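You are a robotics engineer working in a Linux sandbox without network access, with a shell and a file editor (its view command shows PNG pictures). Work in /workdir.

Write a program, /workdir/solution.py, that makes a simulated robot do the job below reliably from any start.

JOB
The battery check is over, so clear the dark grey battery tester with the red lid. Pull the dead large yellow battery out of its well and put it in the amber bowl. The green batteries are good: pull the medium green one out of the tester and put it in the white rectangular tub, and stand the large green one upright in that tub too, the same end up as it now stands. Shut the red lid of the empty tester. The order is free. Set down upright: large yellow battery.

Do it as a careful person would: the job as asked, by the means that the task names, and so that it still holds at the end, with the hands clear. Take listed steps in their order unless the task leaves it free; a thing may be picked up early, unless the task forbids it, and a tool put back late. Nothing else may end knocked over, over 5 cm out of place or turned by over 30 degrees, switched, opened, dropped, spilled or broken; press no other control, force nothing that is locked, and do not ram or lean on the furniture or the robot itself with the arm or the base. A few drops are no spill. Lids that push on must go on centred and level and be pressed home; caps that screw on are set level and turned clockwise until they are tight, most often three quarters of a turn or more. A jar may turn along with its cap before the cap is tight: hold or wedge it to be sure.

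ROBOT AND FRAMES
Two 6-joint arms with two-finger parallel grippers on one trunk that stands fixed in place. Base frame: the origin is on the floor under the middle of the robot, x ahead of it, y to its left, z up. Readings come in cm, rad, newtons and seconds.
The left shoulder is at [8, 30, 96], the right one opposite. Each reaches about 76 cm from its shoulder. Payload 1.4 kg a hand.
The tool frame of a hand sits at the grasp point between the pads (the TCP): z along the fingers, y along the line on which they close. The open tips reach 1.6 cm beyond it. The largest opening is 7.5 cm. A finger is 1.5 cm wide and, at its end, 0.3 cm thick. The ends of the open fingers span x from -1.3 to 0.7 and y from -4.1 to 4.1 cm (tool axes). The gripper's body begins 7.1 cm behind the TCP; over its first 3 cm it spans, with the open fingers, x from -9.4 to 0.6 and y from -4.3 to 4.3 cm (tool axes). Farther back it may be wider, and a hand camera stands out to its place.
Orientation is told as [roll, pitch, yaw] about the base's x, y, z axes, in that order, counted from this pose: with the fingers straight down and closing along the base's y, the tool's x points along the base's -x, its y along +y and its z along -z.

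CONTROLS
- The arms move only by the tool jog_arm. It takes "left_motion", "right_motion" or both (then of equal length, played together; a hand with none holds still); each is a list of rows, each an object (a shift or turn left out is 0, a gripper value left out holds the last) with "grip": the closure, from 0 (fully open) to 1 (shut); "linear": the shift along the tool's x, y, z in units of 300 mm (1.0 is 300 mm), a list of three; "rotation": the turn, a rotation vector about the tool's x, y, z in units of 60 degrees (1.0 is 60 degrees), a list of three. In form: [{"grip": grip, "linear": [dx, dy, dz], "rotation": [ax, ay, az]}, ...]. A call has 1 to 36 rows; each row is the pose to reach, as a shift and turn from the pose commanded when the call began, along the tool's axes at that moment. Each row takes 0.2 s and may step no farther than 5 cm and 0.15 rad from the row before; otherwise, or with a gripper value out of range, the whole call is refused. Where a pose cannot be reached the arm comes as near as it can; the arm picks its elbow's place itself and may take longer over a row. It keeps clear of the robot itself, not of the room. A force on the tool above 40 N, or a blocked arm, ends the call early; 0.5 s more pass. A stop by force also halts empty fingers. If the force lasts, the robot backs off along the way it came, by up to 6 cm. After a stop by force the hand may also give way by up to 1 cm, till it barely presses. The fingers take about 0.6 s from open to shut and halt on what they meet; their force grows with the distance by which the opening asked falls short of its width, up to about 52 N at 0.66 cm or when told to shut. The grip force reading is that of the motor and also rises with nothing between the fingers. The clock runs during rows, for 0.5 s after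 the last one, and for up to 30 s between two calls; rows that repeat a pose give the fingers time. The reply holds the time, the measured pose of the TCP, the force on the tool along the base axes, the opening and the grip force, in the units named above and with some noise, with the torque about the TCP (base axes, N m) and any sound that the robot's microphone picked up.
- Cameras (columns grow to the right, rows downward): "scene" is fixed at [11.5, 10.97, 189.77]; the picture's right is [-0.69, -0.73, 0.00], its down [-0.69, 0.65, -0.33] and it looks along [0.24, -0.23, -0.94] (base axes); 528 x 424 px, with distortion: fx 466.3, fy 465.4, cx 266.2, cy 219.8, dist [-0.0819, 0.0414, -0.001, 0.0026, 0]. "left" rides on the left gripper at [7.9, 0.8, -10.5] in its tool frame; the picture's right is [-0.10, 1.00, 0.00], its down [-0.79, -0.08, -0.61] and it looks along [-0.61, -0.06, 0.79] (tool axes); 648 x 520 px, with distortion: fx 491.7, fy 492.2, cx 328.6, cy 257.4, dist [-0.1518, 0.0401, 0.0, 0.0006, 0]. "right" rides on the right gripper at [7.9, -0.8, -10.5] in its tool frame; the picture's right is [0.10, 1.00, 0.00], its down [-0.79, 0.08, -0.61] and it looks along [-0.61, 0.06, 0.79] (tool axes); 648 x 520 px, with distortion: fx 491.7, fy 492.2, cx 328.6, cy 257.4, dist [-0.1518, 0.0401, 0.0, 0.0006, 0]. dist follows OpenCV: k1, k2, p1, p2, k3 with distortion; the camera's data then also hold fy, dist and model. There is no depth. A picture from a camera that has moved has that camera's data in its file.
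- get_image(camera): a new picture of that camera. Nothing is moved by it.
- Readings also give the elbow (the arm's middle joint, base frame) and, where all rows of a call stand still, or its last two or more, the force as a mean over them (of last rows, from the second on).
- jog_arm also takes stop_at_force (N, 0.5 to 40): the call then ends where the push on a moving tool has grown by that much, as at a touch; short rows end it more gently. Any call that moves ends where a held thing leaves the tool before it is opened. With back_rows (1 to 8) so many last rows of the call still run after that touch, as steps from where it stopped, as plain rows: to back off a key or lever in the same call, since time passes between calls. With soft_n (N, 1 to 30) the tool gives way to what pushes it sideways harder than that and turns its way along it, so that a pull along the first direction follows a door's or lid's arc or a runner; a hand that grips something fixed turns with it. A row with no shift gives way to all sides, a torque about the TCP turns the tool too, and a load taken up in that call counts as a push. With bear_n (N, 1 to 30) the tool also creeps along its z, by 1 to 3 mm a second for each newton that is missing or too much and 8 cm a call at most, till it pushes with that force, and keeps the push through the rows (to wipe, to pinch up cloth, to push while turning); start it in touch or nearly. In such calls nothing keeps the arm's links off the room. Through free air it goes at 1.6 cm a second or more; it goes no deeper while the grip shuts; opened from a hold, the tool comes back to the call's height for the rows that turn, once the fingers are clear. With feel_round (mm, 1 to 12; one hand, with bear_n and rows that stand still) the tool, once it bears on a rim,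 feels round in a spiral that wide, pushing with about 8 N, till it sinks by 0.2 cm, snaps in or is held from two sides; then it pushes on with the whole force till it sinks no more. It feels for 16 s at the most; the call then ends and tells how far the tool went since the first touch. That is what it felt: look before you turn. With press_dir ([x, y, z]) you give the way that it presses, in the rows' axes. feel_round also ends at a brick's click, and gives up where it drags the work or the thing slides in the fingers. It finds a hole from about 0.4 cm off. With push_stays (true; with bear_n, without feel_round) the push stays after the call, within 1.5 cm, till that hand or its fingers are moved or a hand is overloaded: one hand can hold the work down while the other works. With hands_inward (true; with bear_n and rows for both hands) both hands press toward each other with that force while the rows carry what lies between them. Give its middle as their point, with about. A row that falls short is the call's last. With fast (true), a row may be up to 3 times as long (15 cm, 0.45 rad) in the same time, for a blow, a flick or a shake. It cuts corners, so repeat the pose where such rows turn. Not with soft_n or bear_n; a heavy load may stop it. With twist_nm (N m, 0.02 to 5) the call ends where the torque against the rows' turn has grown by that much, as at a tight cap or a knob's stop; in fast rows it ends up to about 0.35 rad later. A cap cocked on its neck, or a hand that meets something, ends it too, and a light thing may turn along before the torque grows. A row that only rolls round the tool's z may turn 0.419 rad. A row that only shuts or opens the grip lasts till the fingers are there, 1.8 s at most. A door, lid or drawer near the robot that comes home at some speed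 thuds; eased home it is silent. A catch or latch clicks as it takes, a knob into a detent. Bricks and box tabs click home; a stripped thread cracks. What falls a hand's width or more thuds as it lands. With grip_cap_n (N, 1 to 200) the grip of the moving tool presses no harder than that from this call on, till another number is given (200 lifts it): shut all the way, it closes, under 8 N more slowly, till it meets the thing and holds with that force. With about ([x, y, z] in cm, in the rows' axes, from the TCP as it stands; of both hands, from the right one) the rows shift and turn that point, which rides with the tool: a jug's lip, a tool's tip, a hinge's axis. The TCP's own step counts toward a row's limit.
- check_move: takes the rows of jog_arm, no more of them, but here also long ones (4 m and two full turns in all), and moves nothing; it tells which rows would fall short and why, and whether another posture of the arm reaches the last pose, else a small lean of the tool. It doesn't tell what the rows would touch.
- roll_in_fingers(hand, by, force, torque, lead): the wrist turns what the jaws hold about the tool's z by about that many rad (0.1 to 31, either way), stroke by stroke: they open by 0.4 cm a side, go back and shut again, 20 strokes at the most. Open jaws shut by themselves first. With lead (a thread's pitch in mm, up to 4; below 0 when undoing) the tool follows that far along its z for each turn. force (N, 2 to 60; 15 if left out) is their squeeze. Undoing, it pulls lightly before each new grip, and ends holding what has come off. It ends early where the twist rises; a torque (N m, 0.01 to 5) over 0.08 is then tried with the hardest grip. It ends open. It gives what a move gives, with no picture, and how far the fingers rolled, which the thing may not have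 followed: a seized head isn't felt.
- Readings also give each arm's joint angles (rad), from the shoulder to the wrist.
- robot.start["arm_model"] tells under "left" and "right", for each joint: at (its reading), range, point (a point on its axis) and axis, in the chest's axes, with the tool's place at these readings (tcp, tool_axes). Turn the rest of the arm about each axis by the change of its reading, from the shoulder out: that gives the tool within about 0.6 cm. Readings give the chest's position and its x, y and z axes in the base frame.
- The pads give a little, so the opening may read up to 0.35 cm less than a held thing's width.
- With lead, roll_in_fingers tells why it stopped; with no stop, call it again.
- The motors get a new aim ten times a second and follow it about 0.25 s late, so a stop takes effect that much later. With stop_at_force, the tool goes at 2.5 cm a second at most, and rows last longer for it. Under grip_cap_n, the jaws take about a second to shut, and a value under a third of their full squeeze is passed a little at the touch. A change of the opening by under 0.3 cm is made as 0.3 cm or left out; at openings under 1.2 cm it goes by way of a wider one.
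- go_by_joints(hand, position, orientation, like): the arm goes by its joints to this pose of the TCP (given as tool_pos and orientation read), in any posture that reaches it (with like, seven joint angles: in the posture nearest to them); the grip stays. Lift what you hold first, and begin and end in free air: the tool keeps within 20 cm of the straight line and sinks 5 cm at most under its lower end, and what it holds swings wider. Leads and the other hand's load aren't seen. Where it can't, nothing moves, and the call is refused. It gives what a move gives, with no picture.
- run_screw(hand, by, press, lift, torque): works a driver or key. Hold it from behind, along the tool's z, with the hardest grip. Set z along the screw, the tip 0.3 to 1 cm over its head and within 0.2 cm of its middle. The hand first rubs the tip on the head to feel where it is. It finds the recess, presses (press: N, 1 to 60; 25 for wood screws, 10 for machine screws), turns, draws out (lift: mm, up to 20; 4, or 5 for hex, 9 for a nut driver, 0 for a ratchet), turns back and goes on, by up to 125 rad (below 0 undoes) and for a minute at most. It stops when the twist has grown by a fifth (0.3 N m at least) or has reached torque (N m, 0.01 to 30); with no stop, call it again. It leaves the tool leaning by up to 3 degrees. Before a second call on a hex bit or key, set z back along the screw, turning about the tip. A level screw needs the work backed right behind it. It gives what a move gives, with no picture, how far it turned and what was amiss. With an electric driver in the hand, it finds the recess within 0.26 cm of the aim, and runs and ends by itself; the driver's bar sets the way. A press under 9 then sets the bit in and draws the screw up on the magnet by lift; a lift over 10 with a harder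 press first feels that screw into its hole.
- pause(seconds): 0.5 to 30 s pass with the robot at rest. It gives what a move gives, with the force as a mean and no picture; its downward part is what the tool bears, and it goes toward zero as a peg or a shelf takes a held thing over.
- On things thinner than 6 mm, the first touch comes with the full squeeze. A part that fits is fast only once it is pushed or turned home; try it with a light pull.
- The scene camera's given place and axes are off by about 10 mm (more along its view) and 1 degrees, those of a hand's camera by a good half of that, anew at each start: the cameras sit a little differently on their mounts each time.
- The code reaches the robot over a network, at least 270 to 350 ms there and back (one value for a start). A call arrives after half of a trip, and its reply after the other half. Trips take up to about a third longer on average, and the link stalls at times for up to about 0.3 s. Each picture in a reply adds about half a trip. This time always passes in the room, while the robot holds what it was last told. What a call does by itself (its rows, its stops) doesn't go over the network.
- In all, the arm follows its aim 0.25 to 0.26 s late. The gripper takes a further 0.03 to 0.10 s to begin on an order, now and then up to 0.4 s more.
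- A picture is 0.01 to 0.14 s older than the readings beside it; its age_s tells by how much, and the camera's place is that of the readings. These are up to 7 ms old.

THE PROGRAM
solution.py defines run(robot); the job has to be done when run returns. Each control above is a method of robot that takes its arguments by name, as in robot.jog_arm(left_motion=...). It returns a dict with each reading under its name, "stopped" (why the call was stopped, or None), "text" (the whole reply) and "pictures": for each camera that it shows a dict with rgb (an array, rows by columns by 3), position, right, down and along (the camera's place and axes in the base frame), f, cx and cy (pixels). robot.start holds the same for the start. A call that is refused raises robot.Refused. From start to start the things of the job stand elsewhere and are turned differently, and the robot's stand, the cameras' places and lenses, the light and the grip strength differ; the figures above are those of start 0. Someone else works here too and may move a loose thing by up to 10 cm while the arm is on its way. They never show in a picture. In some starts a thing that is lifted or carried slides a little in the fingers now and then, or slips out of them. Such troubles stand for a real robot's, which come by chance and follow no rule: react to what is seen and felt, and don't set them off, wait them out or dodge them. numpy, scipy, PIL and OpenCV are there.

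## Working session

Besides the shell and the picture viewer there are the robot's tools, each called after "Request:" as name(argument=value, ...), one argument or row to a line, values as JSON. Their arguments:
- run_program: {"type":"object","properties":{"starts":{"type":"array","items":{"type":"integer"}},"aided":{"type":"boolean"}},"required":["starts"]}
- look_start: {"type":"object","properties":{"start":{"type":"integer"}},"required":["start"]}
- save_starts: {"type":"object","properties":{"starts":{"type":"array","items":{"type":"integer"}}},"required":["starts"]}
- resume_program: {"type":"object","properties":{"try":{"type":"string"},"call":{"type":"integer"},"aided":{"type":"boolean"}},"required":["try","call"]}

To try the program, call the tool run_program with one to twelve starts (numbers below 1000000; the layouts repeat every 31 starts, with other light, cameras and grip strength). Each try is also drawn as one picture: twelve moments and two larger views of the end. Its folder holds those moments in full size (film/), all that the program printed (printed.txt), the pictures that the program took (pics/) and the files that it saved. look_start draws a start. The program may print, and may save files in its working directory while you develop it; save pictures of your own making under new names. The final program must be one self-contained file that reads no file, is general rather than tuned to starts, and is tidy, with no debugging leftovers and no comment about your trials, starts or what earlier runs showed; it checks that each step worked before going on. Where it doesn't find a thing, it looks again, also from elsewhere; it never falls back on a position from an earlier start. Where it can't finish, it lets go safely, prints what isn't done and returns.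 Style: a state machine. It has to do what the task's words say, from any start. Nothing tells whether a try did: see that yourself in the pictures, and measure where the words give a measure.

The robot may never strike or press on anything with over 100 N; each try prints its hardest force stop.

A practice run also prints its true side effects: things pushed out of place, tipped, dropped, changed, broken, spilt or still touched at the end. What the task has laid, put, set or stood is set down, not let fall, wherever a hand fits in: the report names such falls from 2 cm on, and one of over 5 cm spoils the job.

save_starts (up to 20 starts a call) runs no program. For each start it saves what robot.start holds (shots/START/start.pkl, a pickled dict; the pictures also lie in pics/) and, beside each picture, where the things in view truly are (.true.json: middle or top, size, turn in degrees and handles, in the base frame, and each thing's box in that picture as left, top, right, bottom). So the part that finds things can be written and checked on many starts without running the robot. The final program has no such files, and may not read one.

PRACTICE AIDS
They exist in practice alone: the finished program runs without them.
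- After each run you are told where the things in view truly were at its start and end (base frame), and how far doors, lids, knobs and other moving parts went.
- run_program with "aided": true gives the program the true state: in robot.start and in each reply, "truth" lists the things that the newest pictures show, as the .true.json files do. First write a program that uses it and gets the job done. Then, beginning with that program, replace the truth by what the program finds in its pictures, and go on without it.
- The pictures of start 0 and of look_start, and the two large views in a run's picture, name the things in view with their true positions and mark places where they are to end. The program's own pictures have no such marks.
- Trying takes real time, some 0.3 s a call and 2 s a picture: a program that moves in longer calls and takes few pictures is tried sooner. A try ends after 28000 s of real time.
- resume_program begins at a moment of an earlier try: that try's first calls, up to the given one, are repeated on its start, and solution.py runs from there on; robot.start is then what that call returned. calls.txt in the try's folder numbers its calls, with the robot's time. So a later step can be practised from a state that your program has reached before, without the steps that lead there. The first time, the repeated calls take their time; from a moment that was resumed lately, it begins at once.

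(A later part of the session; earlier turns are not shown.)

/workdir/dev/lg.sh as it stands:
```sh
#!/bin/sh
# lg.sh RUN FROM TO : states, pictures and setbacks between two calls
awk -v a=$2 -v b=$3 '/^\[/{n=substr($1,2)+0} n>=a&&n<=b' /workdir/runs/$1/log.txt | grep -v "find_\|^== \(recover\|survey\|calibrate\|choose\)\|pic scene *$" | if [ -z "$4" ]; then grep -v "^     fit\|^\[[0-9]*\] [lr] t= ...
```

Request:
run_program(
  starts=[279,281,283,285,287,289,291,293,295,297,301,302],
  aided=true,
)

```text
start 279: the program ran to its end; ended at 263 s after 150 calls; force stops 0; side effects: none; picture: runs/079_start279/film.png
truly, at the start (base frame, cm): large battery middle [52.0, -6.6, 95.6], turned -90.0 degrees; amber bowl middle [51.6, 9.9, 93.6], turned -72.0 degrees; medium battery middle [52.0, -10.8, 96.2], turned -90.0 degrees; battery tub middle [44.2, -32.2, 93.4], turned -9.0 degrees; large battery middle [39.8, -19.0, 94.4], turned 147.0 degrees; battery tester lid middle [55.4, -10.0, 101.3], turned to 100.0 degrees (shut 0.0, open 100.0); led candle middle [59.1, 27.4, 99.4], turned 10.0 degrees; bunch of bananas middle [62.6, 46.3, 108.7], turned -90.0 degrees; led candle middle [60.6, -37.7, 99.3], turned 60.0 degrees; banana stand middle [65.1, 45.7, 106.5], turned -90.0 degrees; headlamp switch middle [46.7, -79.0, 98.2], slid to -0.0 (shut 0.0, open 0.2); headlamp head middle [46.0, -78.9, 95.0], turned to 0.0 degrees (shut 0.0, open 60.0); bunch of bananas middle [62.8, -62.6, 107.7], turned -90.0 degrees; headlamp middle [50.4, -79.4, 95.8], turned -96.0 degrees
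truly, at the end (base frame, cm): large battery middle [51.2, 8.2, 95.0], turned -59.0 degrees; amber bowl middle [51.6, 9.9, 93.6], turned -72.0 degrees; medium battery middle [42.7, -31.1, 94.3], turned -106.0 degrees; battery tub middle [44.3, -32.2, 93.4], turned -9.0 degrees; large battery middle [48.3, -32.1, 94.8], turned 146.0 degrees; battery tester lid middle [52.4, -10.2, 99.2], turned to -0.0 degrees (shut 0.0, open 100.0); led candle middle [60.6, -37.7, 99.3], turned 60.0 degrees; bunch of bananas middle [62.6, 46.3, 108.7], turned -90.0 degrees; led candle middle [59.1, 27.4, 99.4], turned 10.0 degrees; banana stand middle [65.1, 45.7, 106.5], turned -90.0 degrees; battery tester middle [50.9, -10.2, 95.0], turned -88.0 degrees; bunch of bananas middle [62.8, -62.6, 107.7], turned -90.0 degrees; headlamp switch middle [46.7, -79.0, 98.2], slid to -0.0 (shut 0.0, open 0.2)
truly, parts that move: battery tester lid turns from 0 (shut) to 100 (open) degrees: 100 at the start, -0 to 100 on the way, -0 at the end; headlamp switch slides from 0 (shut) to 2 (open) mm: -0 at the start, -0 to -0 on the way, -0 at the end; headlamp head turns from 0 (shut) to 60 (open) degrees: 0 at the start, 0 to 0 on the way, 0 at the end; two-way radio two key slides from 0 (shut) to 1 (open) mm: -0 at the start, -0 to -0 on the way, -0 at the end; two-way radio five key slides from 0 (shut) to 1 (open) mm: -0 at the start, -0 to -0 on the way, -0 at the end; two-way radio eight key slides from 0 (shut) to 1 (open) mm: -0 at the start, -0 to -0 on the way, -0 at the end; two-way radio three key slides from 0 (shut) to 1 (open) mm: -0 at the start, -0 to -0 on the way, -0 at the end; two-way radio six key slides from 0 (shut) to 1 (open) mm: -0 at the start, -0 to -0 on the way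, -0 at the end
The job is done.

start 281: the program ran to its end; ended at 374 s after 199 calls; force stops 0; side effects: none; picture: runs/079_start281/film.png
truly, at the start (base frame, cm): large battery middle [67.0, 18.4, 95.6], turned -90.0 degrees; amber bowl middle [57.0, 40.9, 93.6], turned -159.0 degrees; medium battery middle [67.0, 14.2, 96.2], turned -90.0 degrees; battery tub middle [58.0, -15.6, 93.4], turned -20.0 degrees; large battery middle [54.0, 14.0, 94.4], turned 87.0 degrees; battery tester lid middle [70.4, 15.0, 101.3], turned to 100.0 degrees (shut 0.0, open 100.0); battery tester middle [66.2, 15.0, 95.0], turned -90.0 degrees; headlamp head middle [61.0, -53.9, 95.0], turned to 0.0 degrees (shut 0.0, open 60.0); headlamp middle [65.4, -54.4, 95.8], turned -96.0 degrees; led candle middle [75.6, -12.7, 99.3], turned 60.0 degrees; led candle middle [74.1, 52.4, 99.4], turned 10.0 degrees; headlamp band middle [69.0, -60.7, 93.1], its own corners [[63.3, -58.0, 91.5], [64.1, -50.4, 91.5], [64.1, -50.4, 94.7], [63.3, -58.0, 94.7]], 18% lying open; bunch of bananas middle [77.8, -37.6, 107.7], turned -90.0 degrees; banana stand middle [80.2, -35.8, 106.5], turned -90.0 degrees; led candle middle [74.4, -53.5, 100.6], turned 110.0 degrees
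truly, at the end (base frame, cm): large battery middle [57.6, 40.1, 95.0], turned -68.0 degrees; amber bowl middle [57.0, 40.9, 93.6], turned -159.0 degrees; medium battery middle [55.4, -12.8, 94.3], turned -82.0 degrees; battery tub middle [58.0, -15.6, 93.4], turned -20.0 degrees; large battery middle [62.4, -15.3, 94.8], turned 80.0 degrees; battery tester lid middle [67.2, 15.2, 99.2], turned to -0.0 degrees (shut 0.0, open 100.0); headlamp switch middle [61.7, -54.0, 98.2], slid to -0.0 (shut 0.0, open 0.2); headlamp head middle [61.0, -53.9, 95.0], turned to 0.0 degrees (shut 0.0, open 60.0); tail cap middle [60.5, -70.7, 107.2], turned -160.0 degrees; short flashlight switch middle [59.9, -68.9, 95.8], slid to -0.0 (shut 0.0, open 0.2)
truly, parts that move: battery tester lid turns from 0 (shut) to 100 (open) degrees: 100 at the start, -0 to 100 on the way, -0 at the end; headlamp head turns from 0 (shut) to 60 (open) degrees: 0 at the start, 0 to 0 on the way, 0 at the end; two-way radio talk key slides from 0 (shut) to 2 (open) mm: -0 at the start, -0 to -0 on the way, -0 at the end; two-way radio power knob turns from 0 (shut) to 240 (open) degrees: 0 at the start, 0 to 0 on the way, 0 at the end; tap lever turns from 0 (shut) to 35 (open) degrees: 0 at the start, 0 to 0 on the way, 0 at the end; headlamp switch slides from 0 (shut) to 2 (open) mm: -0 at the start, -0 to -0 on the way, -0 at the end; short flashlight switch slides from 0 (shut) to 2 (open) mm: -0 at the start, -0 to -0 on the way, -0 at the end; two-way radio weather key slides from 0 (shut) to 2 (open) mm: -0 at the start, -0 to -0 on the way, -0 at the end
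The job is done.

start 283: the program ran to its end; ended at 509 s after 263 calls; force stops 0; side effects: amber bowl1 was pushed out of place; picture: runs/079_start283/film.png
truly, at the start (base frame, cm): large battery middle [67.0, 18.4, 95.6], turned -90.0 degrees; amber bowl middle [65.9, 33.1, 93.6], turned -92.0 degrees; medium battery middle [67.0, 14.2, 96.2], turned -90.0 degrees; battery tub middle [60.2, -13.8, 93.4], turned 73.0 degrees; large battery middle [55.6, 10.9, 94.4], turned 31.0 degrees; battery tester lid middle [70.4, 15.0, 101.3], turned to 100.0 degrees (shut 0.0, open 100.0); battery tester middle [66.2, 15.0, 95.0], turned -90.0 degrees; headlamp head middle [61.0, -53.9, 95.0], turned to 0.0 degrees (shut 0.0, open 60.0); headlamp middle [65.4, -54.4, 95.8], turned -96.0 degrees; led candle middle [75.6, -12.7, 99.3], turned 60.0 degrees; led candle middle [74.1, 52.4, 99.4], turned 10.0 degrees; headlamp band middle [69.0, -60.7, 93.1], its own corners [[63.3, -58.0, 91.5], [64.1, -50.4, 91.5], [64.1, -50.4, 94.7], [63.3, -58.0, 94.7]], 18% lying open; bunch of bananas middle [77.8, -37.6, 107.7], turned -90.0 degrees; banana stand middle [80.2, -35.8, 106.5], turned -90.0 degrees
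truly, at the end (base frame, cm): large battery middle [65.1, 41.2, 95.0], turned 10.0 degrees; amber bowl middle [64.4, 41.6, 93.6], turned -88.0 degrees; medium battery middle [59.0, -17.0, 94.3], turned -92.0 degrees; battery tub middle [60.2, -13.8, 93.4], turned 73.0 degrees; large battery middle [61.4, -9.6, 94.8], turned 12.0 degrees; battery tester lid middle [67.2, 14.9, 99.2], turned to -0.0 degrees (shut 0.0, open 100.0); headlamp switch middle [61.7, -54.0, 98.2], slid to -0.0 (shut 0.0, open 0.2); headlamp head middle [61.0, -53.9, 95.0], turned to 0.0 degrees (shut 0.0, open 60.0); tail cap middle [60.5, -70.7, 107.2], turned -160.0 degrees
truly, parts that move: battery tester lid turns from 0 (shut) to 100 (open) degrees: 100 at the start, -0 to 100 on the way, -0 at the end; headlamp head turns from 0 (shut) to 60 (open) degrees: 0 at the start, 0 to 0 on the way, 0 at the end; two-way radio weather key slides from 0 (shut) to 2 (open) mm: -0 at the start, -0 to -0 on the way, -0 at the end; two-way radio talk key slides from 0 (shut) to 2 (open) mm: -0 at the start, -0 to -0 on the way, -0 at the end; two-way radio power knob turns from 0 (shut) to 240 (open) degrees: 0 at the start, 0 to 0 on the way, 0 at the end; two-way radio one key slides from 0 (shut) to 1 (open) mm: -0 at the start, -0 to -0 on the way, -0 at the end; two-way radio four key slides from 0 (shut) to 1 (open) mm: -0 at the start, -0 to -0 on the way, -0 at the end; two-way radio seven key slides from 0 (shut) to 1 (open) mm: -0 at the start, -0 to -0 on the way, -0 at the end
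carry: the left arm stopped: stopped in row 1 (left hand): the held thing left the tool; the commanded pose is now the measured one
The job is done.

start 285: the program ran to its end; ended at 281 s after 149 calls; force stops 0; side effects: none; picture: runs/079_start285/film.png
truly, at the start (base frame, cm): large battery middle [67.0, 18.4, 95.6], turned -90.0 degrees; amber bowl middle [55.7, 35.9, 93.6], turned 161.0 degrees; medium battery middle [67.0, 14.2, 96.2], turned -90.0 degrees; battery tub middle [55.5, -17.0, 93.4], turned -39.0 degrees; large battery middle [48.6, 14.5, 94.4], turned 44.0 degrees; battery tester lid middle [70.4, 15.0, 101.3], turned to 100.0 degrees (shut 0.0, open 100.0); battery tester middle [66.2, 15.0, 95.0], turned -90.0 degrees; led candle middle [75.6, -12.7, 99.3], turned 60.0 degrees; bunch of bananas middle [77.8, -37.6, 107.7], turned -90.0 degrees; banana stand middle [80.2, -35.8, 106.5], turned -90.0 degrees
truly, at the end (base frame, cm): large battery middle [56.9, 34.9, 95.0], turned -73.0 degrees; amber bowl middle [55.7, 35.9, 93.6], turned 161.0 degrees; medium battery middle [52.7, -14.9, 94.3], turned -117.0 degrees; battery tub middle [55.5, -17.0, 93.4], turned -39.0 degrees; large battery middle [58.8, -19.1, 94.8], turned 10.0 degrees; battery tester lid middle [67.2, 15.2, 99.2], turned to -0.0 degrees (shut 0.0, open 100.0); headlamp switch middle [61.7, -54.0, 98.2], slid to -0.0 (shut 0.0, open 0.2); headlamp head middle [61.0, -53.9, 95.0], turned to 0.0 degrees (shut 0.0, open 60.0)
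truly, parts that move: battery tester lid turns from 0 (shut) to 100 (open) degrees: 100 at the start, -0 to 100 on the way, -0 at the end; two-way radio weather key slides from 0 (shut) to 2 (open) mm: -0 at the start, -0 to -0 on the way, -0 at the end; two-way radio power knob turns from 0 (shut) to 240 (open) degrees: 0 at the start, 0 to 0 on the way, 0 at the end; two-way radio five key slides from 0 (shut) to 1 (open) mm: -0 at the start, -0 to -0 on the way, -0 at the end; two-way radio four key slides from 0 (shut) to 1 (open) mm: -0 at the start, -0 to -0 on the way, -0 at the end; two-way radio eight key slides from 0 (shut) to 1 (open) mm: -0 at the start, -0 to -0 on the way, -0 at the end; two-way radio nine key slides from 0 (shut) to 1 (open) mm: -0 at the start, -0 to -0 on the way, -0 at the end; two-way radio seven key slides from 0 (shut) to 1 (open) mm: -0 at the start, -0 to -0 on the way, -0 at the end
The job is done.

start 287: the program ran to its end; ended at 332 s after 193 calls; force stops 0; side effects: none; picture: runs/079_start287/film.png
truly, at the start (base frame, cm): large battery middle [67.0, 18.4, 95.6], turned -90.0 degrees; amber bowl middle [67.7, 34.8, 93.6], turned 109.0 degrees; medium battery middle [67.0, 14.2, 96.2], turned -90.0 degrees; battery tub middle [59.5, -5.4, 93.4], turned 92.0 degrees; large battery middle [48.2, 14.8, 94.4], turned 111.0 degrees; battery tester lid middle [70.4, 15.0, 101.3], turned to 100.0 degrees (shut 0.0, open 100.0); battery tester middle [66.2, 15.0, 95.0], turned -90.0 degrees; headlamp head middle [61.0, -53.9, 95.0], turned to 0.0 degrees (shut 0.0, open 60.0); headlamp switch middle [61.7, -54.0, 98.2], slid to -0.0 (shut 0.0, open 0.2); headlamp middle [65.4, -54.4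, 95.8], turned -96.0 degrees; led candle middle [75.6, -12.7, 99.3], turned 60.0 degrees; led candle middle [74.1, 52.4, 99.4], turned 10.0 degrees; headlamp band middle [69.0, -60.7, 93.1], its own corners [[63.3, -58.0, 91.5], [64.1, -50.4, 91.5], [64.1, -50.4, 94.7], [63.3, -58.0, 94.7]], 18% lying open; bunch of bananas middle [77.8, -37.6, 107.7], turned -90.0 degrees; banana stand middle [80.2, -35.8, 106.5], turned -90.0 degrees; led candle middle [74.4, -53.5, 100.6], turned 110.0 degrees
truly, at the end (base frame, cm): large battery middle [68.7, 34.0, 95.0], turned -76.0 degrees; amber bowl middle [67.7, 34.8, 93.6], turned 109.0 degrees; medium battery middle [59.4, -2.8, 93.1], turned -16.0 degrees; battery tub middle [59.6, -5.4, 93.4], turned 91.0 degrees; large battery middle [60.2, -9.2, 94.8], turned 92.0 degrees; battery tester lid middle [67.3, 15.2, 99.2], turned to -0.0 degrees (shut 0.0, open 100.0); headlamp switch middle [61.7, -54.0, 98.2], slid to -0.0 (shut 0.0, open 0.2); headlamp head middle [61.0, -53.9, 95.0], turned to 0.0 degrees (shut 0.0, open 60.0); tail cap middle [60.5, -70.7, 107.2], turned -160.0 degrees; short flashlight switch middle [59.9, -68.9, 95.8], slid to -0.0 (shut 0.0, open 0.2); headlamp middle [65.4, -54.4, 95.8], turned -96.0 degrees; short flashlight middle [60.5, -70.7, 98.8], turned -160.0 degrees
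truly, parts that move: battery tester lid turns from 0 (shut) to 100 (open) degrees: 100 at the start, -0 to 100 on the way, -0 at the end; headlamp head turns from 0 (shut) to 60 (open) degrees: 0 at the start, 0 to 0 on the way, 0 at the end; headlamp switch slides from 0 (shut) to 2 (open) mm: -0 at the start, -0 to -0 on the way, -0 at the end; two-way radio talk key slides from 0 (shut) to 2 (open) mm: -0 at the start, -0 to -0 on the way, -0 at the end; two-way radio power knob turns from 0 (shut) to 240 (open) degrees: 0 at the start, 0 to 0 on the way, 0 at the end; tap lever turns from 0 (shut) to 35 (open) degrees: 0 at the start, 0 to 0 on the way, 0 at the end; soap pump head slides from 0 (shut) to 14 (open) mm: -0 at the start, -0 to -0 on the way, -0 at the end; short flashlight switch slides from 0 (shut) to 2 (open) mm: -0 at the start, -0 to -0 on the way, -0 at the end
carry: the left arm stopped: stopped in row 6 (left hand): the held thing left the tool; the commanded pose is now the measured one
The job is done.

start 289: the program ran to its end; ended at 298 s after 161 calls; force stops 0; side effects: none; picture: runs/079_start289/film.png
truly, at the start (base frame, cm): large battery middle [67.0, 18.4, 95.6], turned -90.0 degrees; amber bowl middle [55.7, 39.6, 93.6], turned -109.0 degrees; medium battery middle [67.0, 14.2, 96.2], turned -90.0 degrees; battery tub middle [57.5, -5.2, 93.4], turned -85.0 degrees; large battery middle [54.4, 18.2, 94.4], turned 56.0 degrees; battery tester lid middle [70.4, 15.0, 101.3], turned to 100.0 degrees (shut 0.0, open 100.0); headlamp head middle [61.0, -53.9, 95.0], turned to 0.0 degrees (shut 0.0, open 60.0); headlamp middle [65.4, -54.4, 95.8], turned -96.0 degrees; battery tester middle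 [66.2, 15.0, 95.0], turned -90.0 degrees; led candle middle [75.6, -12.7, 99.3], turned 60.0 degrees; headlamp band middle [69.0, -60.7, 93.1], its own corners [[63.3, -58.0, 91.5], [64.1, -50.4, 91.5], [64.1, -50.4, 94.7], [63.3, -58.0, 94.7]], 18% lying open; bunch of bananas middle [77.8, -37.6, 107.7], turned -90.0 degrees; banana stand middle [80.2, -35.8, 106.5], turned -90.0 degrees; led candle middle [74.4, -53.5, 100.6], turned 110.0 degrees
truly, at the end (base frame, cm): large battery middle [56.1, 40.1, 95.0], turned -68.0 degrees; amber bowl middle [55.7, 39.6, 93.6], turned -109.0 degrees; medium battery middle [55.7, -9.7, 94.3], turned -92.0 degrees; battery tub middle [57.5, -5.2, 93.4], turned -85.0 degrees; large battery middle [57.7, -1.7, 94.8], turned 47.0 degrees; battery tester lid middle [67.4, 15.3, 99.2], turned to -0.0 degrees (shut 0.0, open 100.0); headlamp switch middle [61.7, -54.0, 98.2], slid to -0.0 (shut 0.0, open 0.2); headlamp head middle [61.0, -53.9, 95.0], turned to 0.0 degrees (shut 0.0, open 60.0)
truly, parts that move: battery tester lid turns from 0 (shut) to 100 (open) degrees: 100 at the start, -0 to 100 on the way, -0 at the end; headlamp head turns from 0 (shut) to 60 (open) degrees: 0 at the start, 0 to 0 on the way, 0 at the end; headlamp switch slides from 0 (shut) to 2 (open) mm: -0 at the start, -0 to -0 on the way, -0 at the end; tap lever turns from 0 (shut) to 35 (open) degrees: 0 at the start, 0 to 0 on the way, 0 at the end; two-way radio weather key slides from 0 (shut) to 2 (open) mm: -0 at the start, -0 to -0 on the way, -0 at the end; two-way radio one key slides from 0 (shut) to 1 (open) mm: -0 at the start, -0 to -0 on the way, -0 at the end; two-way radio four key slides from 0 (shut) to 1 (open) mm: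 -0 at the start, -0 to -0 on the way, -0 at the end; two-way radio seven key slides from 0 (shut) to 1 (open) mm: -0 at the start, -0 to -0 on the way, -0 at the end
reach: the large green battery has moved
The job is done.

start 291: the program ran to its end; ended at 309 s after 174 calls; force stops 0; side effects: none; picture: runs/079_start291/film.png
truly, at the start (base frame, cm): large battery middle [67.0, 18.4, 95.6], turned -90.0 degrees; amber bowl middle [59.8, 36.2, 93.6], turned 165.0 degrees; medium battery middle [67.0, 14.2, 96.2], turned -90.0 degrees; battery tub middle [59.9, -11.5, 93.4], turned 116.0 degrees; large battery middle [53.4, 16.3, 94.4], turned 9.0 degrees; battery tester lid middle [70.4, 15.0, 101.3], turned to 100.0 degrees (shut 0.0, open 100.0); battery tester middle [66.2, 15.0, 95.0], turned -90.0 degrees; headlamp head middle [61.0, -53.9, 95.0], turned to 0.0 degrees (shut 0.0, open 60.0); headlamp switch middle [61.7, -54.0, 98.2], slid to -0.0 (shut 0.0, open 0.2); headlamp middle [65.4, -54.4, 95.8], turned -96.0 degrees; led candle middle [75.6, -12.7, 99.3], turned 60.0 degrees; headlamp band middle [69.0, -60.7, 93.1], its own corners [[63.3, -58.0, 91.5], [64.1, -50.4, 91.5], [64.1, -50.4, 94.7], [63.3, -58.0, 94.7]], 18% lying open; bunch of bananas middle [77.8, -37.6, 107.7], turned -90.0 degrees; banana stand middle [80.2, -35.8, 106.5], turned -90.0 degrees; led candle middle [74.4, -53.5, 100.6], turned 110.0 degrees
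truly, at the end (base frame, cm): large battery middle [61.1, 35.1, 95.0], turned -73.0 degrees; amber bowl middle [59.8, 36.2, 93.6], turned 165.0 degrees; medium battery middle [59.1, -6.5, 94.3], turned -108.0 degrees; battery tub middle [59.9, -11.5, 93.4], turned 116.0 degrees; large battery middle [62.6, -12.7, 94.8], turned -6.0 degrees; battery tester lid middle [67.4, 15.2, 99.2], turned to -0.0 degrees (shut 0.0, open 100.0); headlamp switch middle [61.7, -54.0, 98.2], slid to -0.0 (shut 0.0, open 0.2); headlamp head middle [61.0, -53.9, 95.0], turned to 0.0 degrees (shut 0.0, open 60.0); tail cap middle [60.5, -70.7, 107.2], turned -160.0 degrees; short flashlight switch middle [59.9, -68.9, 95.8], slid to -0.0 (shut 0.0, open 0.2)
truly, parts that move: battery tester lid turns from 0 (shut) to 100 (open) degrees: 100 at the start, -0 to 100 on the way, -0 at the end; headlamp head turns from 0 (shut) to 60 (open) degrees: 0 at the start, 0 to 0 on the way, 0 at the end; headlamp switch slides from 0 (shut) to 2 (open) mm: -0 at the start, -0 to -0 on the way, -0 at the end; two-way radio weather key slides from 0 (shut) to 2 (open) mm: -0 at the start, -0 to -0 on the way, -0 at the end; two-way radio one key slides from 0 (shut) to 1 (open) mm: -0 at the start, -0 to -0 on the way, -0 at the end; two-way radio four key slides from 0 (shut) to 1 (open) mm: -0 at the start, -0 to -0 on the way, -0 at the end; two-way radio seven key slides from 0 (shut) to 1 (open) mm: -0 at the start, -0 to -0 on the way, -0 at the end; two-way radio two key slides from 0 (shut) to 1 (open) mm: -0 at the start, -0 to -0 on the way, -0 at the end
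reach: the large green battery has moved
The job is done.

start 293: the program ran to its end; ended at 300 s after 165 calls; force stops 0; side effects: none; picture: runs/079_start293/film.png
truly, at the start (base frame, cm): large battery middle [67.0, -1.6, 95.6], turned -90.0 degrees; amber bowl middle [55.4, 21.3, 93.6], turned 19.0 degrees; medium battery middle [67.0, -5.8, 96.2], turned -90.0 degrees; battery tub middle [52.0, -26.8, 93.4], turned -91.0 degrees; large battery middle [47.6, -8.9, 94.4], turned -1.0 degrees; battery tester lid middle [70.4, -5.0, 101.3], turned to 100.0 degrees (shut 0.0, open 100.0); battery tester middle [66.2, -5.0, 95.0], turned -90.0 degrees; led candle middle [74.1, 32.4, 99.4], turned 10.0 degrees
truly, at the end (base frame, cm): large battery middle [56.5, 20.1, 95.0], turned -84.0 degrees; amber bowl middle [55.4, 21.3, 93.6], turned 19.0 degrees; medium battery middle [53.4, -29.8, 94.3], turned -102.0 degrees; battery tub middle [52.1, -26.8, 93.4], turned -91.0 degrees; large battery middle [53.5, -21.7, 94.8], turned -18.0 degrees; battery tester lid middle [67.3, -4.8, 99.2], turned to -0.0 degrees (shut 0.0, open 100.0); petroleum jelly tub middle [50.4, 70.3, 96.1], turned -88.0 degrees
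truly, parts that move: battery tester lid turns from 0 (shut) to 100 (open) degrees: 100 at the start, -0 to 100 on the way, -0 at the end; tap lever turns from 0 (shut) to 35 (open) degrees: 0 at the start, 0 to 0 on the way, 0 at the end
reach: the tester is not where it was
The job is done.

start 295: the program ran to its end; ended at 308 s after 158 calls; force stops 0; side effects: none; picture: runs/079_start295/film.png
truly, at the start (base frame, cm): large battery middle [52.0, 13.4, 95.6], turned -90.0 degrees; amber bowl middle [49.4, 32.0, 93.6], turned -177.0 degrees; medium battery middle [52.0, 9.2, 96.2], turned -90.0 degrees; battery tub middle [38.6, -20.2, 93.4], turned 111.0 degrees; large battery middle [43.2, 9.0, 94.4], turned -85.0 degrees; battery tester lid middle [55.4, 10.0, 101.3], turned to 100.0 degrees (shut 0.0, open 100.0); headlamp switch middle [46.7, -59.0, 98.2], slid to -0.0 (shut 0.0, open 0.2); headlamp head middle [46.0, -58.9, 95.0], turned to 0.0 degrees (shut 0.0, open 60.0); battery tester middle [51.2, 10.0, 95.0], turned -90.0 degrees; headlamp middle [50.4, -59.4, 95.8], turned -96.0 degrees; led candle middle [59.1, 47.4, 99.4], turned 10.0 degrees; tail cap middle [45.5, -75.7, 107.2], turned -160.0 degrees; headlamp band middle [54.0, -65.7, 93.1], its own corners [[48.3, -63.0, 91.5], [49.1, -55.4, 91.5], [49.1, -55.4, 94.7], [48.3, -63.0, 94.7]], 18% lying open; short flashlight middle [45.5, -75.7, 98.8], turned -160.0 degrees; led candle middle [59.4, -58.5, 100.6], turned 110.0 degrees; bunch of bananas middle [62.8, -42.6, 107.7], turned -90.0 degrees
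truly, at the end (base frame, cm): large battery middle [50.8, 31.0, 95.0], turned -77.0 degrees; amber bowl middle [49.4, 32.0, 93.6], turned -177.0 degrees; medium battery middle [41.2, -22.5, 94.3], turned -97.0 degrees; battery tub middle [38.6, -20.2, 93.4], turned 111.0 degrees; large battery middle [37.1, -16.4, 94.8], turned -107.0 degrees; battery tester lid middle [52.5, 10.2, 99.2], turned to 0.0 degrees (shut 0.0, open 100.0); headlamp switch middle [46.7, -59.0, 98.2], slid to -0.0 (shut 0.0, open 0.2); headlamp head middle [46.0, -58.9, 95.0], turned to 0.0 degrees (shut 0.0, open 60.0); headlamp middle [50.4, -59.4, 95.8], turned -96.0 degrees; led candle middle [59.1, 47.4, 99.4], turned 10.0 degrees; bunch of bananas middle [62.8, -42.6, 107.7], turned -90.0 degrees; led candle middle [59.4, -58.5, 100.6], turned 110.0 degrees; tail cap middle [45.5, -75.7, 107.2], turned -160.0 degrees; short flashlight switch middle [44.9, -73.9, 95.8], slid to -0.0 (shut 0.0, open 0.2); headlamp band middle [54.0, -65.7, 93.1], its own corners [[48.3, -63.0, 91.5], [49.1, -55.4, 91.5], [49.1, -55.4, 94.7], [48.3, -63.0, 94.7]], 18% lying open; short flashlight middle [45.5, -75.7, 98.8], turned -160.0 degrees
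truly, parts that move: battery tester lid turns from 0 (shut) to 100 (open) degrees: 100 at the start, 0 to 100 on the way, 0 at the end; headlamp switch slides from 0 (shut) to 2 (open) mm: -0 at the start, -0 to -0 on the way, -0 at the end; headlamp head turns from 0 (shut) to 60 (open) degrees: 0 at the start, 0 to 0 on the way, 0 at the end; short flashlight switch slides from 0 (shut) to 2 (open) mm: -0 at the start, -0 to -0 on the way, -0 at the end; tap lever turns from 0 (shut) to 35 (open) degrees: 0 at the start, 0 to 0 on the way, 0 at the end; two-way radio talk key slides from 0 (shut) to 2 (open) mm: -0 at the start, -0 to -0 on the way, -0 at the end; two-way radio weather key slides from 0 (shut) to 2 (open) mm: -0 at the start, -0 to -0 on the way, -0 at the end; two-way radio five key slides from 0 (shut) to 1 (open) mm: -0 at the start, -0 to -0 on the way, -0 at the end
reach: the large green battery has moved
The job is done.

start 297: the program ran to its end; ended at 284 s after 152 calls; force stops 0; side effects: none; picture: runs/079_start297/film.png
truly, at the start (base frame, cm): large battery middle [57.0, 8.4, 95.6], turned -90.0 degrees; amber bowl middle [57.1, 23.2, 93.6], turned -3.0 degrees; medium battery middle [57.0, 4.2, 96.2], turned -90.0 degrees; battery tub middle [42.8, -17.9, 93.4], turned -86.0 degrees; large battery middle [45.4, 2.7, 94.4], turned -80.0 degrees; battery tester lid middle [60.4, 5.0, 101.3], turned to 100.0 degrees (shut 0.0, open 100.0); battery tester middle [56.2, 5.0, 95.0], turned -90.0 degrees; led candle middle [64.1, 42.4, 99.4], turned 10.0 degrees; led candle middle [65.6, -22.7, 99.3], turned 60.0 degrees
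truly, at the end (base frame, cm): large battery middle [58.4, 22.3, 95.0], turned -85.0 degrees; amber bowl middle [57.1, 23.2, 93.6], turned -3.0 degrees; medium battery middle [44.1, -21.0, 94.3], turned -114.0 degrees; battery tub middle [42.8, -17.9, 93.4], turned -86.0 degrees; large battery middle [42.7, -14.2, 94.8], turned -95.0 degrees; battery tester lid middle [57.6, 5.0, 99.2], turned to -0.0 degrees (shut 0.0, open 100.0); headlamp switch middle [51.7, -64.0, 98.2], slid to -0.0 (shut 0.0, open 0.2); headlamp head middle [51.0, -63.9, 95.0], turned to 0.0 degrees (shut 0.0, open 60.0); led candle middle [64.1, 42.4, 99.4], turned 10.0 degrees; headlamp middle [55.4, -64.4, 95.8], turned -96.0 degrees; bunch of bananas middle [67.8, -47.6, 107.7], turned -90.0 degrees; led candle middle [64.4, -63.5, 100.6], turned 110.0 degrees
truly, parts that move: battery tester lid turns from 0 (shut) to 100 (open) degrees: 100 at the start, -0 to 100 on the way, -0 at the end; headlamp switch slides from 0 (shut) to 2 (open) mm: -0 at the start, -0 to -0 on the way, -0 at the end; headlamp head turns from 0 (shut) to 60 (open) degrees: 0 at the start, 0 to 0 on the way, 0 at the end; short flashlight switch slides from 0 (shut) to 2 (open) mm: -0 at the start, -0 to -0 on the way, -0 at the end; tap lever turns from 0 (shut) to 35 (open) degrees: 0 at the start, 0 to 0 on the way, 0 at the end; soap pump head slides from 0 (shut) to 14 (open) mm: -0 at the start, -0 to -0 on the way, -0 at the end; two-way radio seven key slides from 0 (shut) to 1 (open) mm: -0 at the start, -0 to -0 on the way, -0 at the end; two-way radio four key slides from 0 (shut) to 1 (open) mm: -0 at the start, -0 to -0 on the way, -0 at the end
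The job is done.

start 301: the program ran to its end; ended at 377 s after 208 calls; force stops 0; side effects: none; picture: runs/079_start301/film.png
truly, at the start (base frame, cm): large battery middle [67.0, 18.4, 95.6], turned -90.0 degrees; amber bowl middle [65.7, 34.3, 93.6], turned -100.0 degrees; medium battery middle [67.0, 14.2, 96.2], turned -90.0 degrees; battery tub middle [56.4, -19.6, 93.4], turned 159.0 degrees; large battery middle [47.6, 10.7, 94.4], turned 9.0 degrees; battery tester lid middle [70.4, 15.0, 101.3], turned to 100.0 degrees (shut 0.0, open 100.0); battery tester middle [66.2, 15.0, 95.0], turned -90.0 degrees; headlamp head middle [61.0, -53.9, 95.0], turned to 0.0 degrees (shut 0.0, open 60.0); headlamp switch middle [61.7, -54.0, 98.2], slid to -0.0 (shut 0.0, open 0.2); led candle middle [74.1, 52.4, 99.4], turned 10.0 degrees; headlamp middle [65.4, -54.4, 95.8], turned -96.0 degrees
truly, at the end (base frame, cm): large battery middle [67.0, 33.7, 95.0], turned -75.0 degrees; amber bowl middle [65.7, 34.3, 93.6], turned -100.0 degrees; medium battery middle [53.6, -18.1, 94.3], turned -95.0 degrees; battery tub middle [56.4, -19.6, 93.4], turned 159.0 degrees; large battery middle [60.8, -21.0, 94.8], turned -5.0 degrees; battery tester lid middle [67.3, 15.3, 99.2], turned to -0.0 degrees (shut 0.0, open 100.0); headlamp switch middle [61.7, -54.0, 98.2], slid to -0.0 (shut 0.0, open 0.2); headlamp head middle [61.0, -53.9, 95.0], turned to 0.0 degrees (shut 0.0, open 60.0)
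truly, parts that move: battery tester lid turns from 0 (shut) to 100 (open) degrees: 100 at the start, -0 to 100 on the way, -0 at the end; headlamp head turns from 0 (shut) to 60 (open) degrees: 0 at the start, 0 to 0 on the way, 0 at the end; headlamp switch slides from 0 (shut) to 2 (open) mm: -0 at the start, -0 to -0 on the way, -0 at the end; two-way radio talk key slides from 0 (shut) to 2 (open) mm: -0 at the start, -0 to -0 on the way, -0 at the end; two-way radio power knob turns from 0 (shut) to 240 (open) degrees: 0 at the start, 0 to 0 on the way, 0 at the end; two-way radio seven key slides from 0 (shut) to 1 (open) mm: -0 at the start, -0 to -0 on the way, -0 at the end; tap lever turns from 0 (shut) to 35 (open) degrees: 0 at the start, 0 to 0 on the way, 0 at the end; soap pump head slides from 0 (shut) to 14 (open) mm: -0 at the start, -0 to -0 on the way, -0 at the end
The job is done.

start 302: the program ran to its end; ended at 270 s after 148 calls; force stops 0; side effects: none; picture: runs/079_start302/film.png
truly, at the start (base frame, cm): large battery middle [52.0, 13.4, 95.6], turned -90.0 degrees; amber bowl middle [51.6, 28.3, 93.6], turned 89.0 degrees; medium battery middle [52.0, 9.2, 96.2], turned -90.0 degrees; battery tub middle [44.2, -8.8, 93.4], turned 91.0 degrees; large battery middle [36.3, 16.3, 94.4], turned 145.0 degrees; battery tester lid middle [55.4, 10.0, 101.3], turned to 100.0 degrees (shut 0.0, open 100.0); battery tester middle [51.2, 10.0, 95.0], turned -90.0 degrees; led candle middle [59.1, 47.4, 99.4], turned 10.0 degrees; headlamp band middle [54.0, -65.7, 93.1], its own corners [[48.3, -63.0, 91.5], [49.1, -55.4, 91.5], [49.1, -55.4, 94.7], [48.3, -63.0, 94.7]], 18% lying open; bunch of bananas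 middle [62.8, -42.6, 107.7], turned -90.0 degrees; banana stand middle [65.2, -40.8, 106.5], turned -90.0 degrees
truly, at the end (base frame, cm): large battery middle [53.1, 27.4, 95.0], turned -83.0 degrees; amber bowl middle [51.6, 28.3, 93.6], turned 89.0 degrees; medium battery middle [44.2, -12.4, 94.3], turned -104.0 degrees; battery tub middle [44.2, -8.8, 93.4], turned 91.0 degrees; large battery middle [44.8, -3.6, 94.8], turned 123.0 degrees; battery tester lid middle [52.4, 10.1, 99.2], turned to -0.0 degrees (shut 0.0, open 100.0); headlamp switch middle [46.7, -59.0, 98.2], slid to -0.0 (shut 0.0, open 0.2); headlamp head middle [46.0, -58.9, 95.0], turned to 0.0 degrees (shut 0.0, open 60.0); headlamp middle [50.4, -59.4, 95.8], turned -96.0 degrees; led candle middle [59.1, 47.4, 99.4], turned 10.0 degrees; bunch of bananas middle [62.8, -42.6, 107.7], turned -90.0 degrees; led candle middle [59.4, -58.5, 100.6], turned 110.0 degrees; headlamp band middle [54.0, -65.7, 93.1], its own corners [[48.3, -63.0, 91.5], [49.1, -55.4, 91.5], [49.1, -55.4, 94.7], [48.3, -63.0, 94.7]], 18% lying open; short flashlight middle [45.5, -75.7, 98.8], turned -160.0 degrees; banana stand middle [65.2, -40.8, 106.5], turned -90.0 degrees; led candle middle [60.6, -17.7, 99.3], turned 60.0 degrees
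truly, parts that move: battery tester lid turns from 0 (shut) to 100 (open) degrees: 100 at the start, -0 to 100 on the way, -0 at the end; tap lever turns from 0 (shut) to 35 (open) degrees: 0 at the start, 0 to 0 on the way, 0 at the end; soap pump head slides from 0 (shut) to 14 (open) mm: -0 at the start, -0 to -0 on the way, -0 at the end; two-way radio weather key slides from 0 (shut) to 2 (open) mm: -0 at the start, -0 to -0 on the way, -0 at the end; two-way radio one key slides from 0 (shut) to 1 (open) mm: -0 at the start, -0 to -0 on the way, -0 at the end; two-way radio four key slides from 0 (shut) to 1 (open) mm: -0 at the start, -0 to -0 on the way, -0 at the end; two-way radio seven key slides from 0 (shut) to 1 (open) mm: -0 at the start, -0 to -0 on the way, -0 at the end; two-way radio two key slides from 0 (shut) to 1 (open) mm: -0 at the start, -0 to -0 on the way, -0 at the end
The job is done.
```

```bash
cd /workdir && dev/lg.sh 079_start283 1 263 | cut -c1-230 | sed -n '1,200p' | awk '/large yellow/{f=1} f' | head -90
```

```text
     plan ('large yellow', ('left', 'top', 0.6))
     plan ('medium green', ('left', 'top', 7.3))
== aim large yellow top o4.0 ruNone push None left t 58 tilt 58 yaw -12 slope 0 skew 0 at [69.08 18.85 95.65] up [0. 0. 1.]
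[61] pic left 
== reach large yellow 
[65] pic left 
== close large yellow 
== lift large yellow 
[73] pic left large[66.6, 18.4, 95.7] lid[70.1, 15.2, 101.3]a100.0 medium[66.7, 14.3, 96.2] tester[65.9, 15.0, 95.0]
== carry large yellow 
     route [([ 68.13,  18.95, 103.42]), ([ 68.18,  26.21, 103.41]), ([ 68.21,  29.48, 103.41]), ([ 68.24,  33.48, 102.21])]
[76] l t=149 n=1 read=[ 66.93  33.82 102.46] F=[ 0.4 -0.1 -0.7] w=0.0 gf=43.4 stopped in row 1 (left hand): the held thing left the tool; 
!! SETBACK carry the left arm stopped: stopped in row 1 (left hand): the held thing left the tool; 
[81] pic scene bowl[64.4, 41.6, 93.6] large[64.9, 22.6, 93.1]t90 lid[70.0, 15.2, 101.3]a100.0 medium[66.6, 14.2, 96.2]
== search large yellow 
     patches [([67.88, 23.02])]
[84] pic left tester[65.8, 15.0, 95.0]
     end_evidence 0.41
== examine large yellow 
[86] pic left 
     end_evidence 0.83
     plan ('large yellow', ('left', 'rake', 11.6))
== aim large yellow rake o0.0 ru1.0 push [-7.99 -0.45  0.  ] left t -33 tilt 50 yaw -8 slope 23 skew 30 at [66.41 23.85 93.02] up [-1.   -0.06 -0.04]
[89] pic left 
     end_evidence 0.79
== rake large yellow 
[100] pic scene large[58.5, 21.8, 93.0]t90 lid[69.9, 15.1, 101.3]a100.0 medium[66.6, 14.1, 96.2]
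== search large yellow 
     patches [([61.26, 22.31])]
[103] pic left tester[65.7, 14.8, 95.0]
     end_evidence 0.7
     plan ('large yellow', ('left', 'side', 7.0))
== aim large yellow side o4.8 ruNone push None left t -54 tilt 36 yaw 7 slope 1 skew 0 at [59.97 22.4  93.22] up [-1.   -0.09 -0.  ]
[106] pic left 
     end_evidence 0.01
== reach large yellow 
[113] pic left 
     end_evidence -0.16
== close large yellow 
== lift large yellow 
[119] pic left large[58.4, 21.9, 95.9]t89
== carry large yellow 
     route [([ 59.41,  22.47, 102.57]), ([ 56.32,  19.22, 102.18]), ([ 55.98,  18.87, 102.13]), ([ 53.22,  15.97, 100.57])]
[123] pic left large[52.2, 14.6, 100.4]t108
== lower large yellow place [53.59 15.41 91.4 ] axis [-0.23  0.94  0.25] c13.3 False held [-0.14  0.01  0.86] [ 0.82 -0.01 -0.57]
== release large yellow 
== verify large yellow 
[135] pic left large[52.4, 14.6, 93.1]t90
     end_evidence 0.72
     plan ('large yellow', ('left', 'neck', 3.1))
== aim large yellow neck o5.6 ruNone push None left t 52 tilt 36 yaw -79 slope -10 skew 18 at [54.07 15.25 93.2 ] up [-0.25  0.97  0.  ]
[138] pic left 
     end_evidence 0.57
== reach large yellow 
[144] pic left 
     end_evidence 1.09
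== close large yellow 
== lift large yellow 
[149] pic left large[51.7, 14.6, 95.8]t89
== carry large yellow 
     route [([ 52.84,  17.46, 100.03]), ([ 59.4 ,  29.67, 103.09]), ([ 64.06,  38.36, 103.47]), ([ 65.95,  41.88, 101.97])]
[154] pic left large[64.9, 41.1, 99.9]t3
== lower large yellow place [66.5 42.  92.1] axis [0. 0. 1.] c0.0 True held [1.65 0.08 1.83] [-0.81 -0.02 -0.59]
== release large yellow 
== verify large yellow 
[166] pic left large[65.1, 41.2, 95.0]
     end_evidence 0.9
     plan ('medium green', ('left', 'top', 6.3))
== aim medium green top o3.9 ruNone push None left t 55 tilt 55 yaw -16 slope 0 skew 0 at [68.66 14.4  96.02] up [0. 0. 1.]
[169] pic left 
== reach medium green 
[175] pic left 
== close medium green 
== lift medium green 
[180] pic left lid[69.8, 15.1, 101.3]a100.0 medium[66.3, 14.1, 98.7]t1 tester[65.6, 14.8, 95.0]
== carry medium green 
     route [([ 67.63,  14.69, 100.9 ]), ([ 60.17,   6.18, 100.88]), ([ 55.35,   0.67, 100.87]), ([52.71, -2.34, 99.67])]
[184] pic left medium[51.6, -3.1, 97.9]t3
== lower medium green place [52.88 -2.47 91.4 ] axis [ 0. -0.  1.] c4.6 False held [ 0.77 -0.01  0.9 ] [-0.81 -0.   -0.58]
== release medium green 
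== verify medium green 
[196] pic left medium[52.2, -3.1, 93.9]
     end_evidence 0.76
     plan ('medium green', ('right', 'top', 1.0))
== aim medium green top o5.1 ruNone push None right t 45 tilt 45 yaw -2 slope 0 skew 0 at [53.99 -3.22 93.88] up [0. 0. 1.]
[200] pic right 
     end_evidence 0.74
== reach medium green 
[207] pic right 
     end_evidence 0.86
```

```bash
cd /workdir && for s in 289 291 295 293; do echo "--- $s"; grep -B14 -A1 "SETBACK" runs/079_start$s/log.txt | cut -c1-200; done
```

```text
--- 289
[19] r t=48 n=22 read=[ 25.04 -42.3  108.32] F=[2.8 0.7 3.6] w=4.2 gf=0.1  
== aim large green battery top o5.8 ruNone push None left t 52 tilt 52 yaw -14 slope 0 skew 0 at [55.77 17.8  94.37] up [0. 0. 1.]
[20] l t=52 n=16 read=[ 42.88  20.96 106.34] F=[-5.2  2.2 -5.5] w=7.5 gf=0.0  
[21] l t=54 n=5 read=[ 45.52  20.25 101.33] F=[0.8 0.3 2.1] w=7.5 gf=0.0  
[22] pic left 
     fit [55.65 17.84 94.51] up=[-0.01  0.01  1.  ] f=0.87 
     end_evidence 1.06
[23] l t=56 n=4 read=[49.92 19.17 97.1 ] F=[-0.5 -0.3  2.7] w=5.8 gf=0.1  
== reach large green battery 
[24] l t=57 n=3 read=[50.7  19.02 95.81] F=[-4.3  1.2 -1.4] w=5.8 gf=0.1  
[25] l t=58 n=1 read=[51.01 18.92 96.19] F=[-4.4  0.8 -0.8] w=5.8 gf=0.0  
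[26] pic left large[57.8, 9.8, 94.4]
     fit [57.65 16.83 95.95] up=[0.   0.01 1.  ] f=0.00 
     end_evidence -0.12
!! SETBACK reach the large green battery has moved
== recover large green battery 
--- 291
== aim large green battery top o5.8 ruNone push None right t 58 tilt 58 yaw 44 slope 0 skew 0 at [54.64 16.94 94.45] up [0. 0. 1.]
[19] r t=44 n=4 read=[ 44.46   7.53 106.35] F=[-0.1 -1.3 -0.7] w=7.5 gf=0.0  
[20] r t=45 n=5 read=[ 46.6    9.63 101.16] F=[-0.4 -0.7  2. ] w=7.5 gf=0.1  
[21] pic right 
     fit [54.59 17.31 94.52] up=[0.01 0.02 1.  ] f=0.83 
     end_evidence 0.96
[22] r t=48 n=4 read=[50.07 13.35 97.12] F=[5.5 4.1 2.6] w=5.8 gf=0.1  
== reach large green battery 
[23] r t=49 n=3 read=[50.86 14.12 96.26] F=[-5.  -5.2 -0.7] w=5.8 gf=0.1  
[24] r t=50 n=1 read=[50.9  14.08 96.23] F=[-3.9 -4.   0. ] w=5.8 gf=0.2  
[25] r t=51 n=1 read=[50.97 14.03 96.23] F=[-2.5 -2.3 -0.1] w=5.8 gf=0.1  
[26] pic right large[57.9, 8.7, 94.4]
     fit [54.72 18.35 94.41] up=[0. 0. 1.] f=0.00 
     end_evidence 0.44
!! SETBACK reach the large green battery has moved
== recover large green battery 
--- 295
== choose  
     plan ('large green battery', ('right', 'top', 0.6))
== aim large green battery top o5.8 ruNone push None right t 45 tilt 45 yaw 47 slope 0 skew 0 at [42.48  9.8  94.57] up [0. 0. 1.]
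[17] r t=40 n=4 read=[ 34.42   1.1  107.5 ] F=[3.7 3.1 2.4] w=7.5 gf=0.0  
[18] r t=42 n=5 read=[ 36.47   3.53 102.31] F=[-0.2  0.6  1.4] w=7.5 gf=0.0  
[19] pic right 
     fit [42.47  9.09 94.67] up=[-0. -0.  1.] f=0.84 
     end_evidence 0.89
[20] r t=44 n=3 read=[39.71  6.02 98.01] F=[-1.4 -0.6  1.2] w=5.8 gf=0.0  
== reach large green battery 
[21] r t=45 n=3 read=[40.45  6.91 97.23] F=[-3.7 -3.9 -0.8] w=5.8 gf=0.0  
[22] pic right large[44.3, 16.6, 94.4]
     fit [42.46  9.18 93.77] up=[ 0.01 -0.    1.  ] f=0.00 
     end_evidence 0.68
!! SETBACK reach the large green battery has moved
== recover large green battery 
--- 293
[89] r t=152 n=12 read=[ 55.22  -7.34 106.72] F=[-0.7 -0.6  0.6] w=7.5 gf=0.0  
[90] r t=153 n=5 read=[ 57.88  -6.07 101.16] F=[3.3 0.8 1.8] w=7.5 gf=0.0  
[91] pic right 
     fit [71.27 -4.7  91.6 ] up=[ 0.   -0.01  1.  ] f=0.82 
[92] r t=155 n=4 read=[63.28 -3.31 98.5 ] F=[ 0.  -1.   3.2] w=4.6 gf=0.0  
== reach large yellow battery 
[93] r t=157 n=3 read=[64.3  -2.8  97.68] F=[-5.5 -2.4 -1.3] w=4.6 gf=0.0  
[94] r t=158 n=1 read=[64.38 -2.76 97.65] F=[5.3 1.6 2.2] w=4.6 gf=0.1  
[95] r t=159 n=1 read=[64.14 -2.87 96.96] F=[3.7 1.6 1.7] w=4.6 gf=0.1  
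[96] r t=160 n=1 read=[64.09 -2.95 96.89] F=[4.7 2.1 0.5] w=4.6 gf=0.1  
[97] r t=161 n=1 read=[64.05 -2.88 96.87] F=[ 0.8 -0.2  0.3] w=4.6 gf=0.0  
[98] pic right 
     fit [71.01 -4.95 91.73] up=[0. 0. 1.] f=0.47 
     fit [71.07 -4.95 91.74] up=[0. 0. 1.] f=0.45 
!! SETBACK reach the tester is not where it was
== recover large yellow battery 
```

```bash
cd /workdir && dev/lg.sh 079_start283 60 84 all | cut -c1-260; ls runs/079_start283 runs/079_start283/film | head -40; cat runs/079_start283/calls.txt | sed -n 70,82p | cut -c1-300
```

```text
[60] l t=126 n=4 read=[ 58.36  19.66 102.26] F=[-0.5  0.6  2.9] w=7.5 gf=0.2  
[61] pic left 
     fit [71.76 15.34 91.32] up=[-0.  0.  1.] f=0.84 
[62] l t=129 n=4 read=[62.93 18.64 98.44] F=[-0.8  0.2  2.1] w=4.0 gf=0.1  
== reach large yellow 
[63] l t=130 n=3 read=[63.78 18.48 96.91] F=[-4.8  1.6 -0.3] w=4.0 gf=0.1  
[64] l t=131 n=1 read=[63.94 18.54 97.02] F=[-5.4  1.  -1.4] w=4.0 gf=0.0  
[65] pic left 
     fit [71.4  15.46 91.54] up=[-0.  0.  1.] f=0.70 
[66] l t=134 n=7 read=[67.22 17.97 97.36] F=[-12.8   2.   -2.5] w=4.0 gf=0.1  
== close large yellow 
[67] l t=136 n=3 read=[67.26 17.93 97.37] F=[-5.8  1.1  0.4] w=3.16 gf=57.5  
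== lift large yellow 
[68] l t=138 n=7 read=[67.12 18.04 99.65] F=[-7.1  1.3 -2.9] w=3.16 gf=56.9  
[69] l t=139 n=1 read=[67.1  18.04 99.71] F=[ 6.  -1.3  0.4] w=3.12 gf=56.9  
[70] l t=140 n=1 read=[67.12 18.03 99.74] F=[ 7.5 -2.4  1.5] w=3.12 gf=57.6  
[71] l t=141 n=1 read=[67.1  18.03 99.74] F=[ 4.3 -1.1 -1.3] w=3.12 gf=57.1  
[72] l t=142 n=1 read=[67.05 18.01 99.78] F=[ 7.6 -0.9  0.2] w=3.12 gf=56.9  
[73] pic left large[66.6, 18.4, 95.7] lid[70.1, 15.2, 101.3]a100.0 medium[66.7, 14.3, 96.2] tester[65.9, 15.0, 95.0]
     fit [67.69 18.95 97.18] up=[ 0.02 -0.    1.  ] f=0.78 tool [2.38 0.02 1.22]
== carry large yellow 
     route [([ 68.13,  18.95, 103.42]), ([ 68.18,  26.21, 103.41]), ([ 68.21,  29.48, 103.41]), ([ 68.24,  33.48, 102.21])]
[75] l t=147 n=11 read=[ 67.    30.61 102.54] F=[ 1.8 -1.8 -0.8] w=3.12 gf=57.0  
[76] l t=149 n=1 read=[ 66.93  33.82 102.46] F=[ 0.4 -0.1 -0.7] w=0.0 gf=43.4 stopped in row 1 (left hand): the held thing left the tool; 
!! SETBACK carry the left arm stopped: stopped in row 1 (left hand): the held thing left the tool; 
[77] l t=150 n=3 read=[ 66.94  35.05 102.56] F=[ 5.1 -0.2  0.4] w=0.0 gf=43.6  
[78] l t=152 n=3 read=[ 66.93  35.05 102.58] F=[4.9 0.4 1. ] w=4.0 gf=0.0  
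[79] l t=154 n=4 read=[ 63.98  34.95 107.18] F=[5.9 0.4 1.4] w=7.5 gf=0.0  
[80] l t=158 n=18 read=[ 23.23  43.15 109.16] F=[ 2.  -1.6 -0.5] w=7.5 gf=0.0  
[81] pic scene bowl[64.4, 41.6, 93.6] large[64.9, 22.6, 93.1]t90 lid[70.0, 15.2, 101.3]a100.0 medium[66.6, 14.2, 96.2]
== search large yellow 
     patches [([67.88, 23.02])]
[83] l t=164 n=16 read=[ 51.5   24.75 107.61] F=[-1.2  0.8  0.2] w=7.5 gf=0.1  
[84] pic left tester[65.8, 15.0, 95.0]
     fit [71.58 15.68 91.17] up=[ 0.01 -0.01  1.  ] f=0.75 
     fit [69.02 17.75 94.37] up=[-0. -0.  1.] f=0.00 
     fit [69.47 23.   94.3 ] up=[ 0.   -0.01 -1.  ] f=0.21 
     fit [69.64 23.25 93.95] up=[-0.  0.  1.] f=0.22 
     fit [68.33 23.79 93.1 ] up=[ 0.91 -0.42 -0.05] f=0.28 
     fit [67.37 23.32 93.51] up=[1.   0.05 0.01] f=0.56 
     fit [67.11 23.36 93.66] up=[1.   0.04 0.01] f=0.56 
     fit [67.09 23.14 92.89] up=[-1.   -0.03 -0.05] f=0.71 
     fit [67.75 22.92 94.34] up=[ 0.72  0.41 -0.56] f=0.38 
     fit [68.08 22.44 94.3 ] up=[-0.53 -0.64  0.55] f=0.32 
     fit [66.93 22.02 94.78] up=[-0.7  -0.53  0.47] f=0.33 
     fit [68.5  22.93 93.96] up=[-0.79 -0.16  0.6 ] f=0.50 
     end_evidence 0.41
== examine large yellow 
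runs/079_start283:
calls.txt
film
film.png
log.pkl
log.txt
o011_001.jpg
o011_002.jpg
o012_003.jpg
o012_004.jpg
o012_005.jpg
o012_006.jpg
o012_007.jpg
o012_008.jpg
o012_009.jpg
o012_010.jpg
o012_011.jpg
o012_012.jpg
o017_013.jpg
o017_014.jpg
o018_015.jpg
o018_016.jpg
o018_017.jpg
o018_018.jpg
o018_019.jpg
o018_020.jpg
o018_021.jpg
o018_022.jpg
o018_023.jpg
o018_024.jpg
o022_025.jpg
o022_026.jpg
o022_027.jpg
o022_028.jpg
o022_029.jpg
o022_030.jpg
o022_031.jpg
o022_032.jpg
o022_033.jpg
o022_034.jpg
70 140.1 s jog_arm
71 141.1 s jog_arm
72 142.2 s jog_arm
73 142.5 s get_image
74 143.2 s get_image
75 147.1 s jog_arm
76 148.7 s jog_arm
77 150.2 s jog_arm
78 151.9 s jog_arm
79 153.5 s jog_arm
80 158.0 s jog_arm
81 158.3 s get_image
82 160.2 s get_image
```

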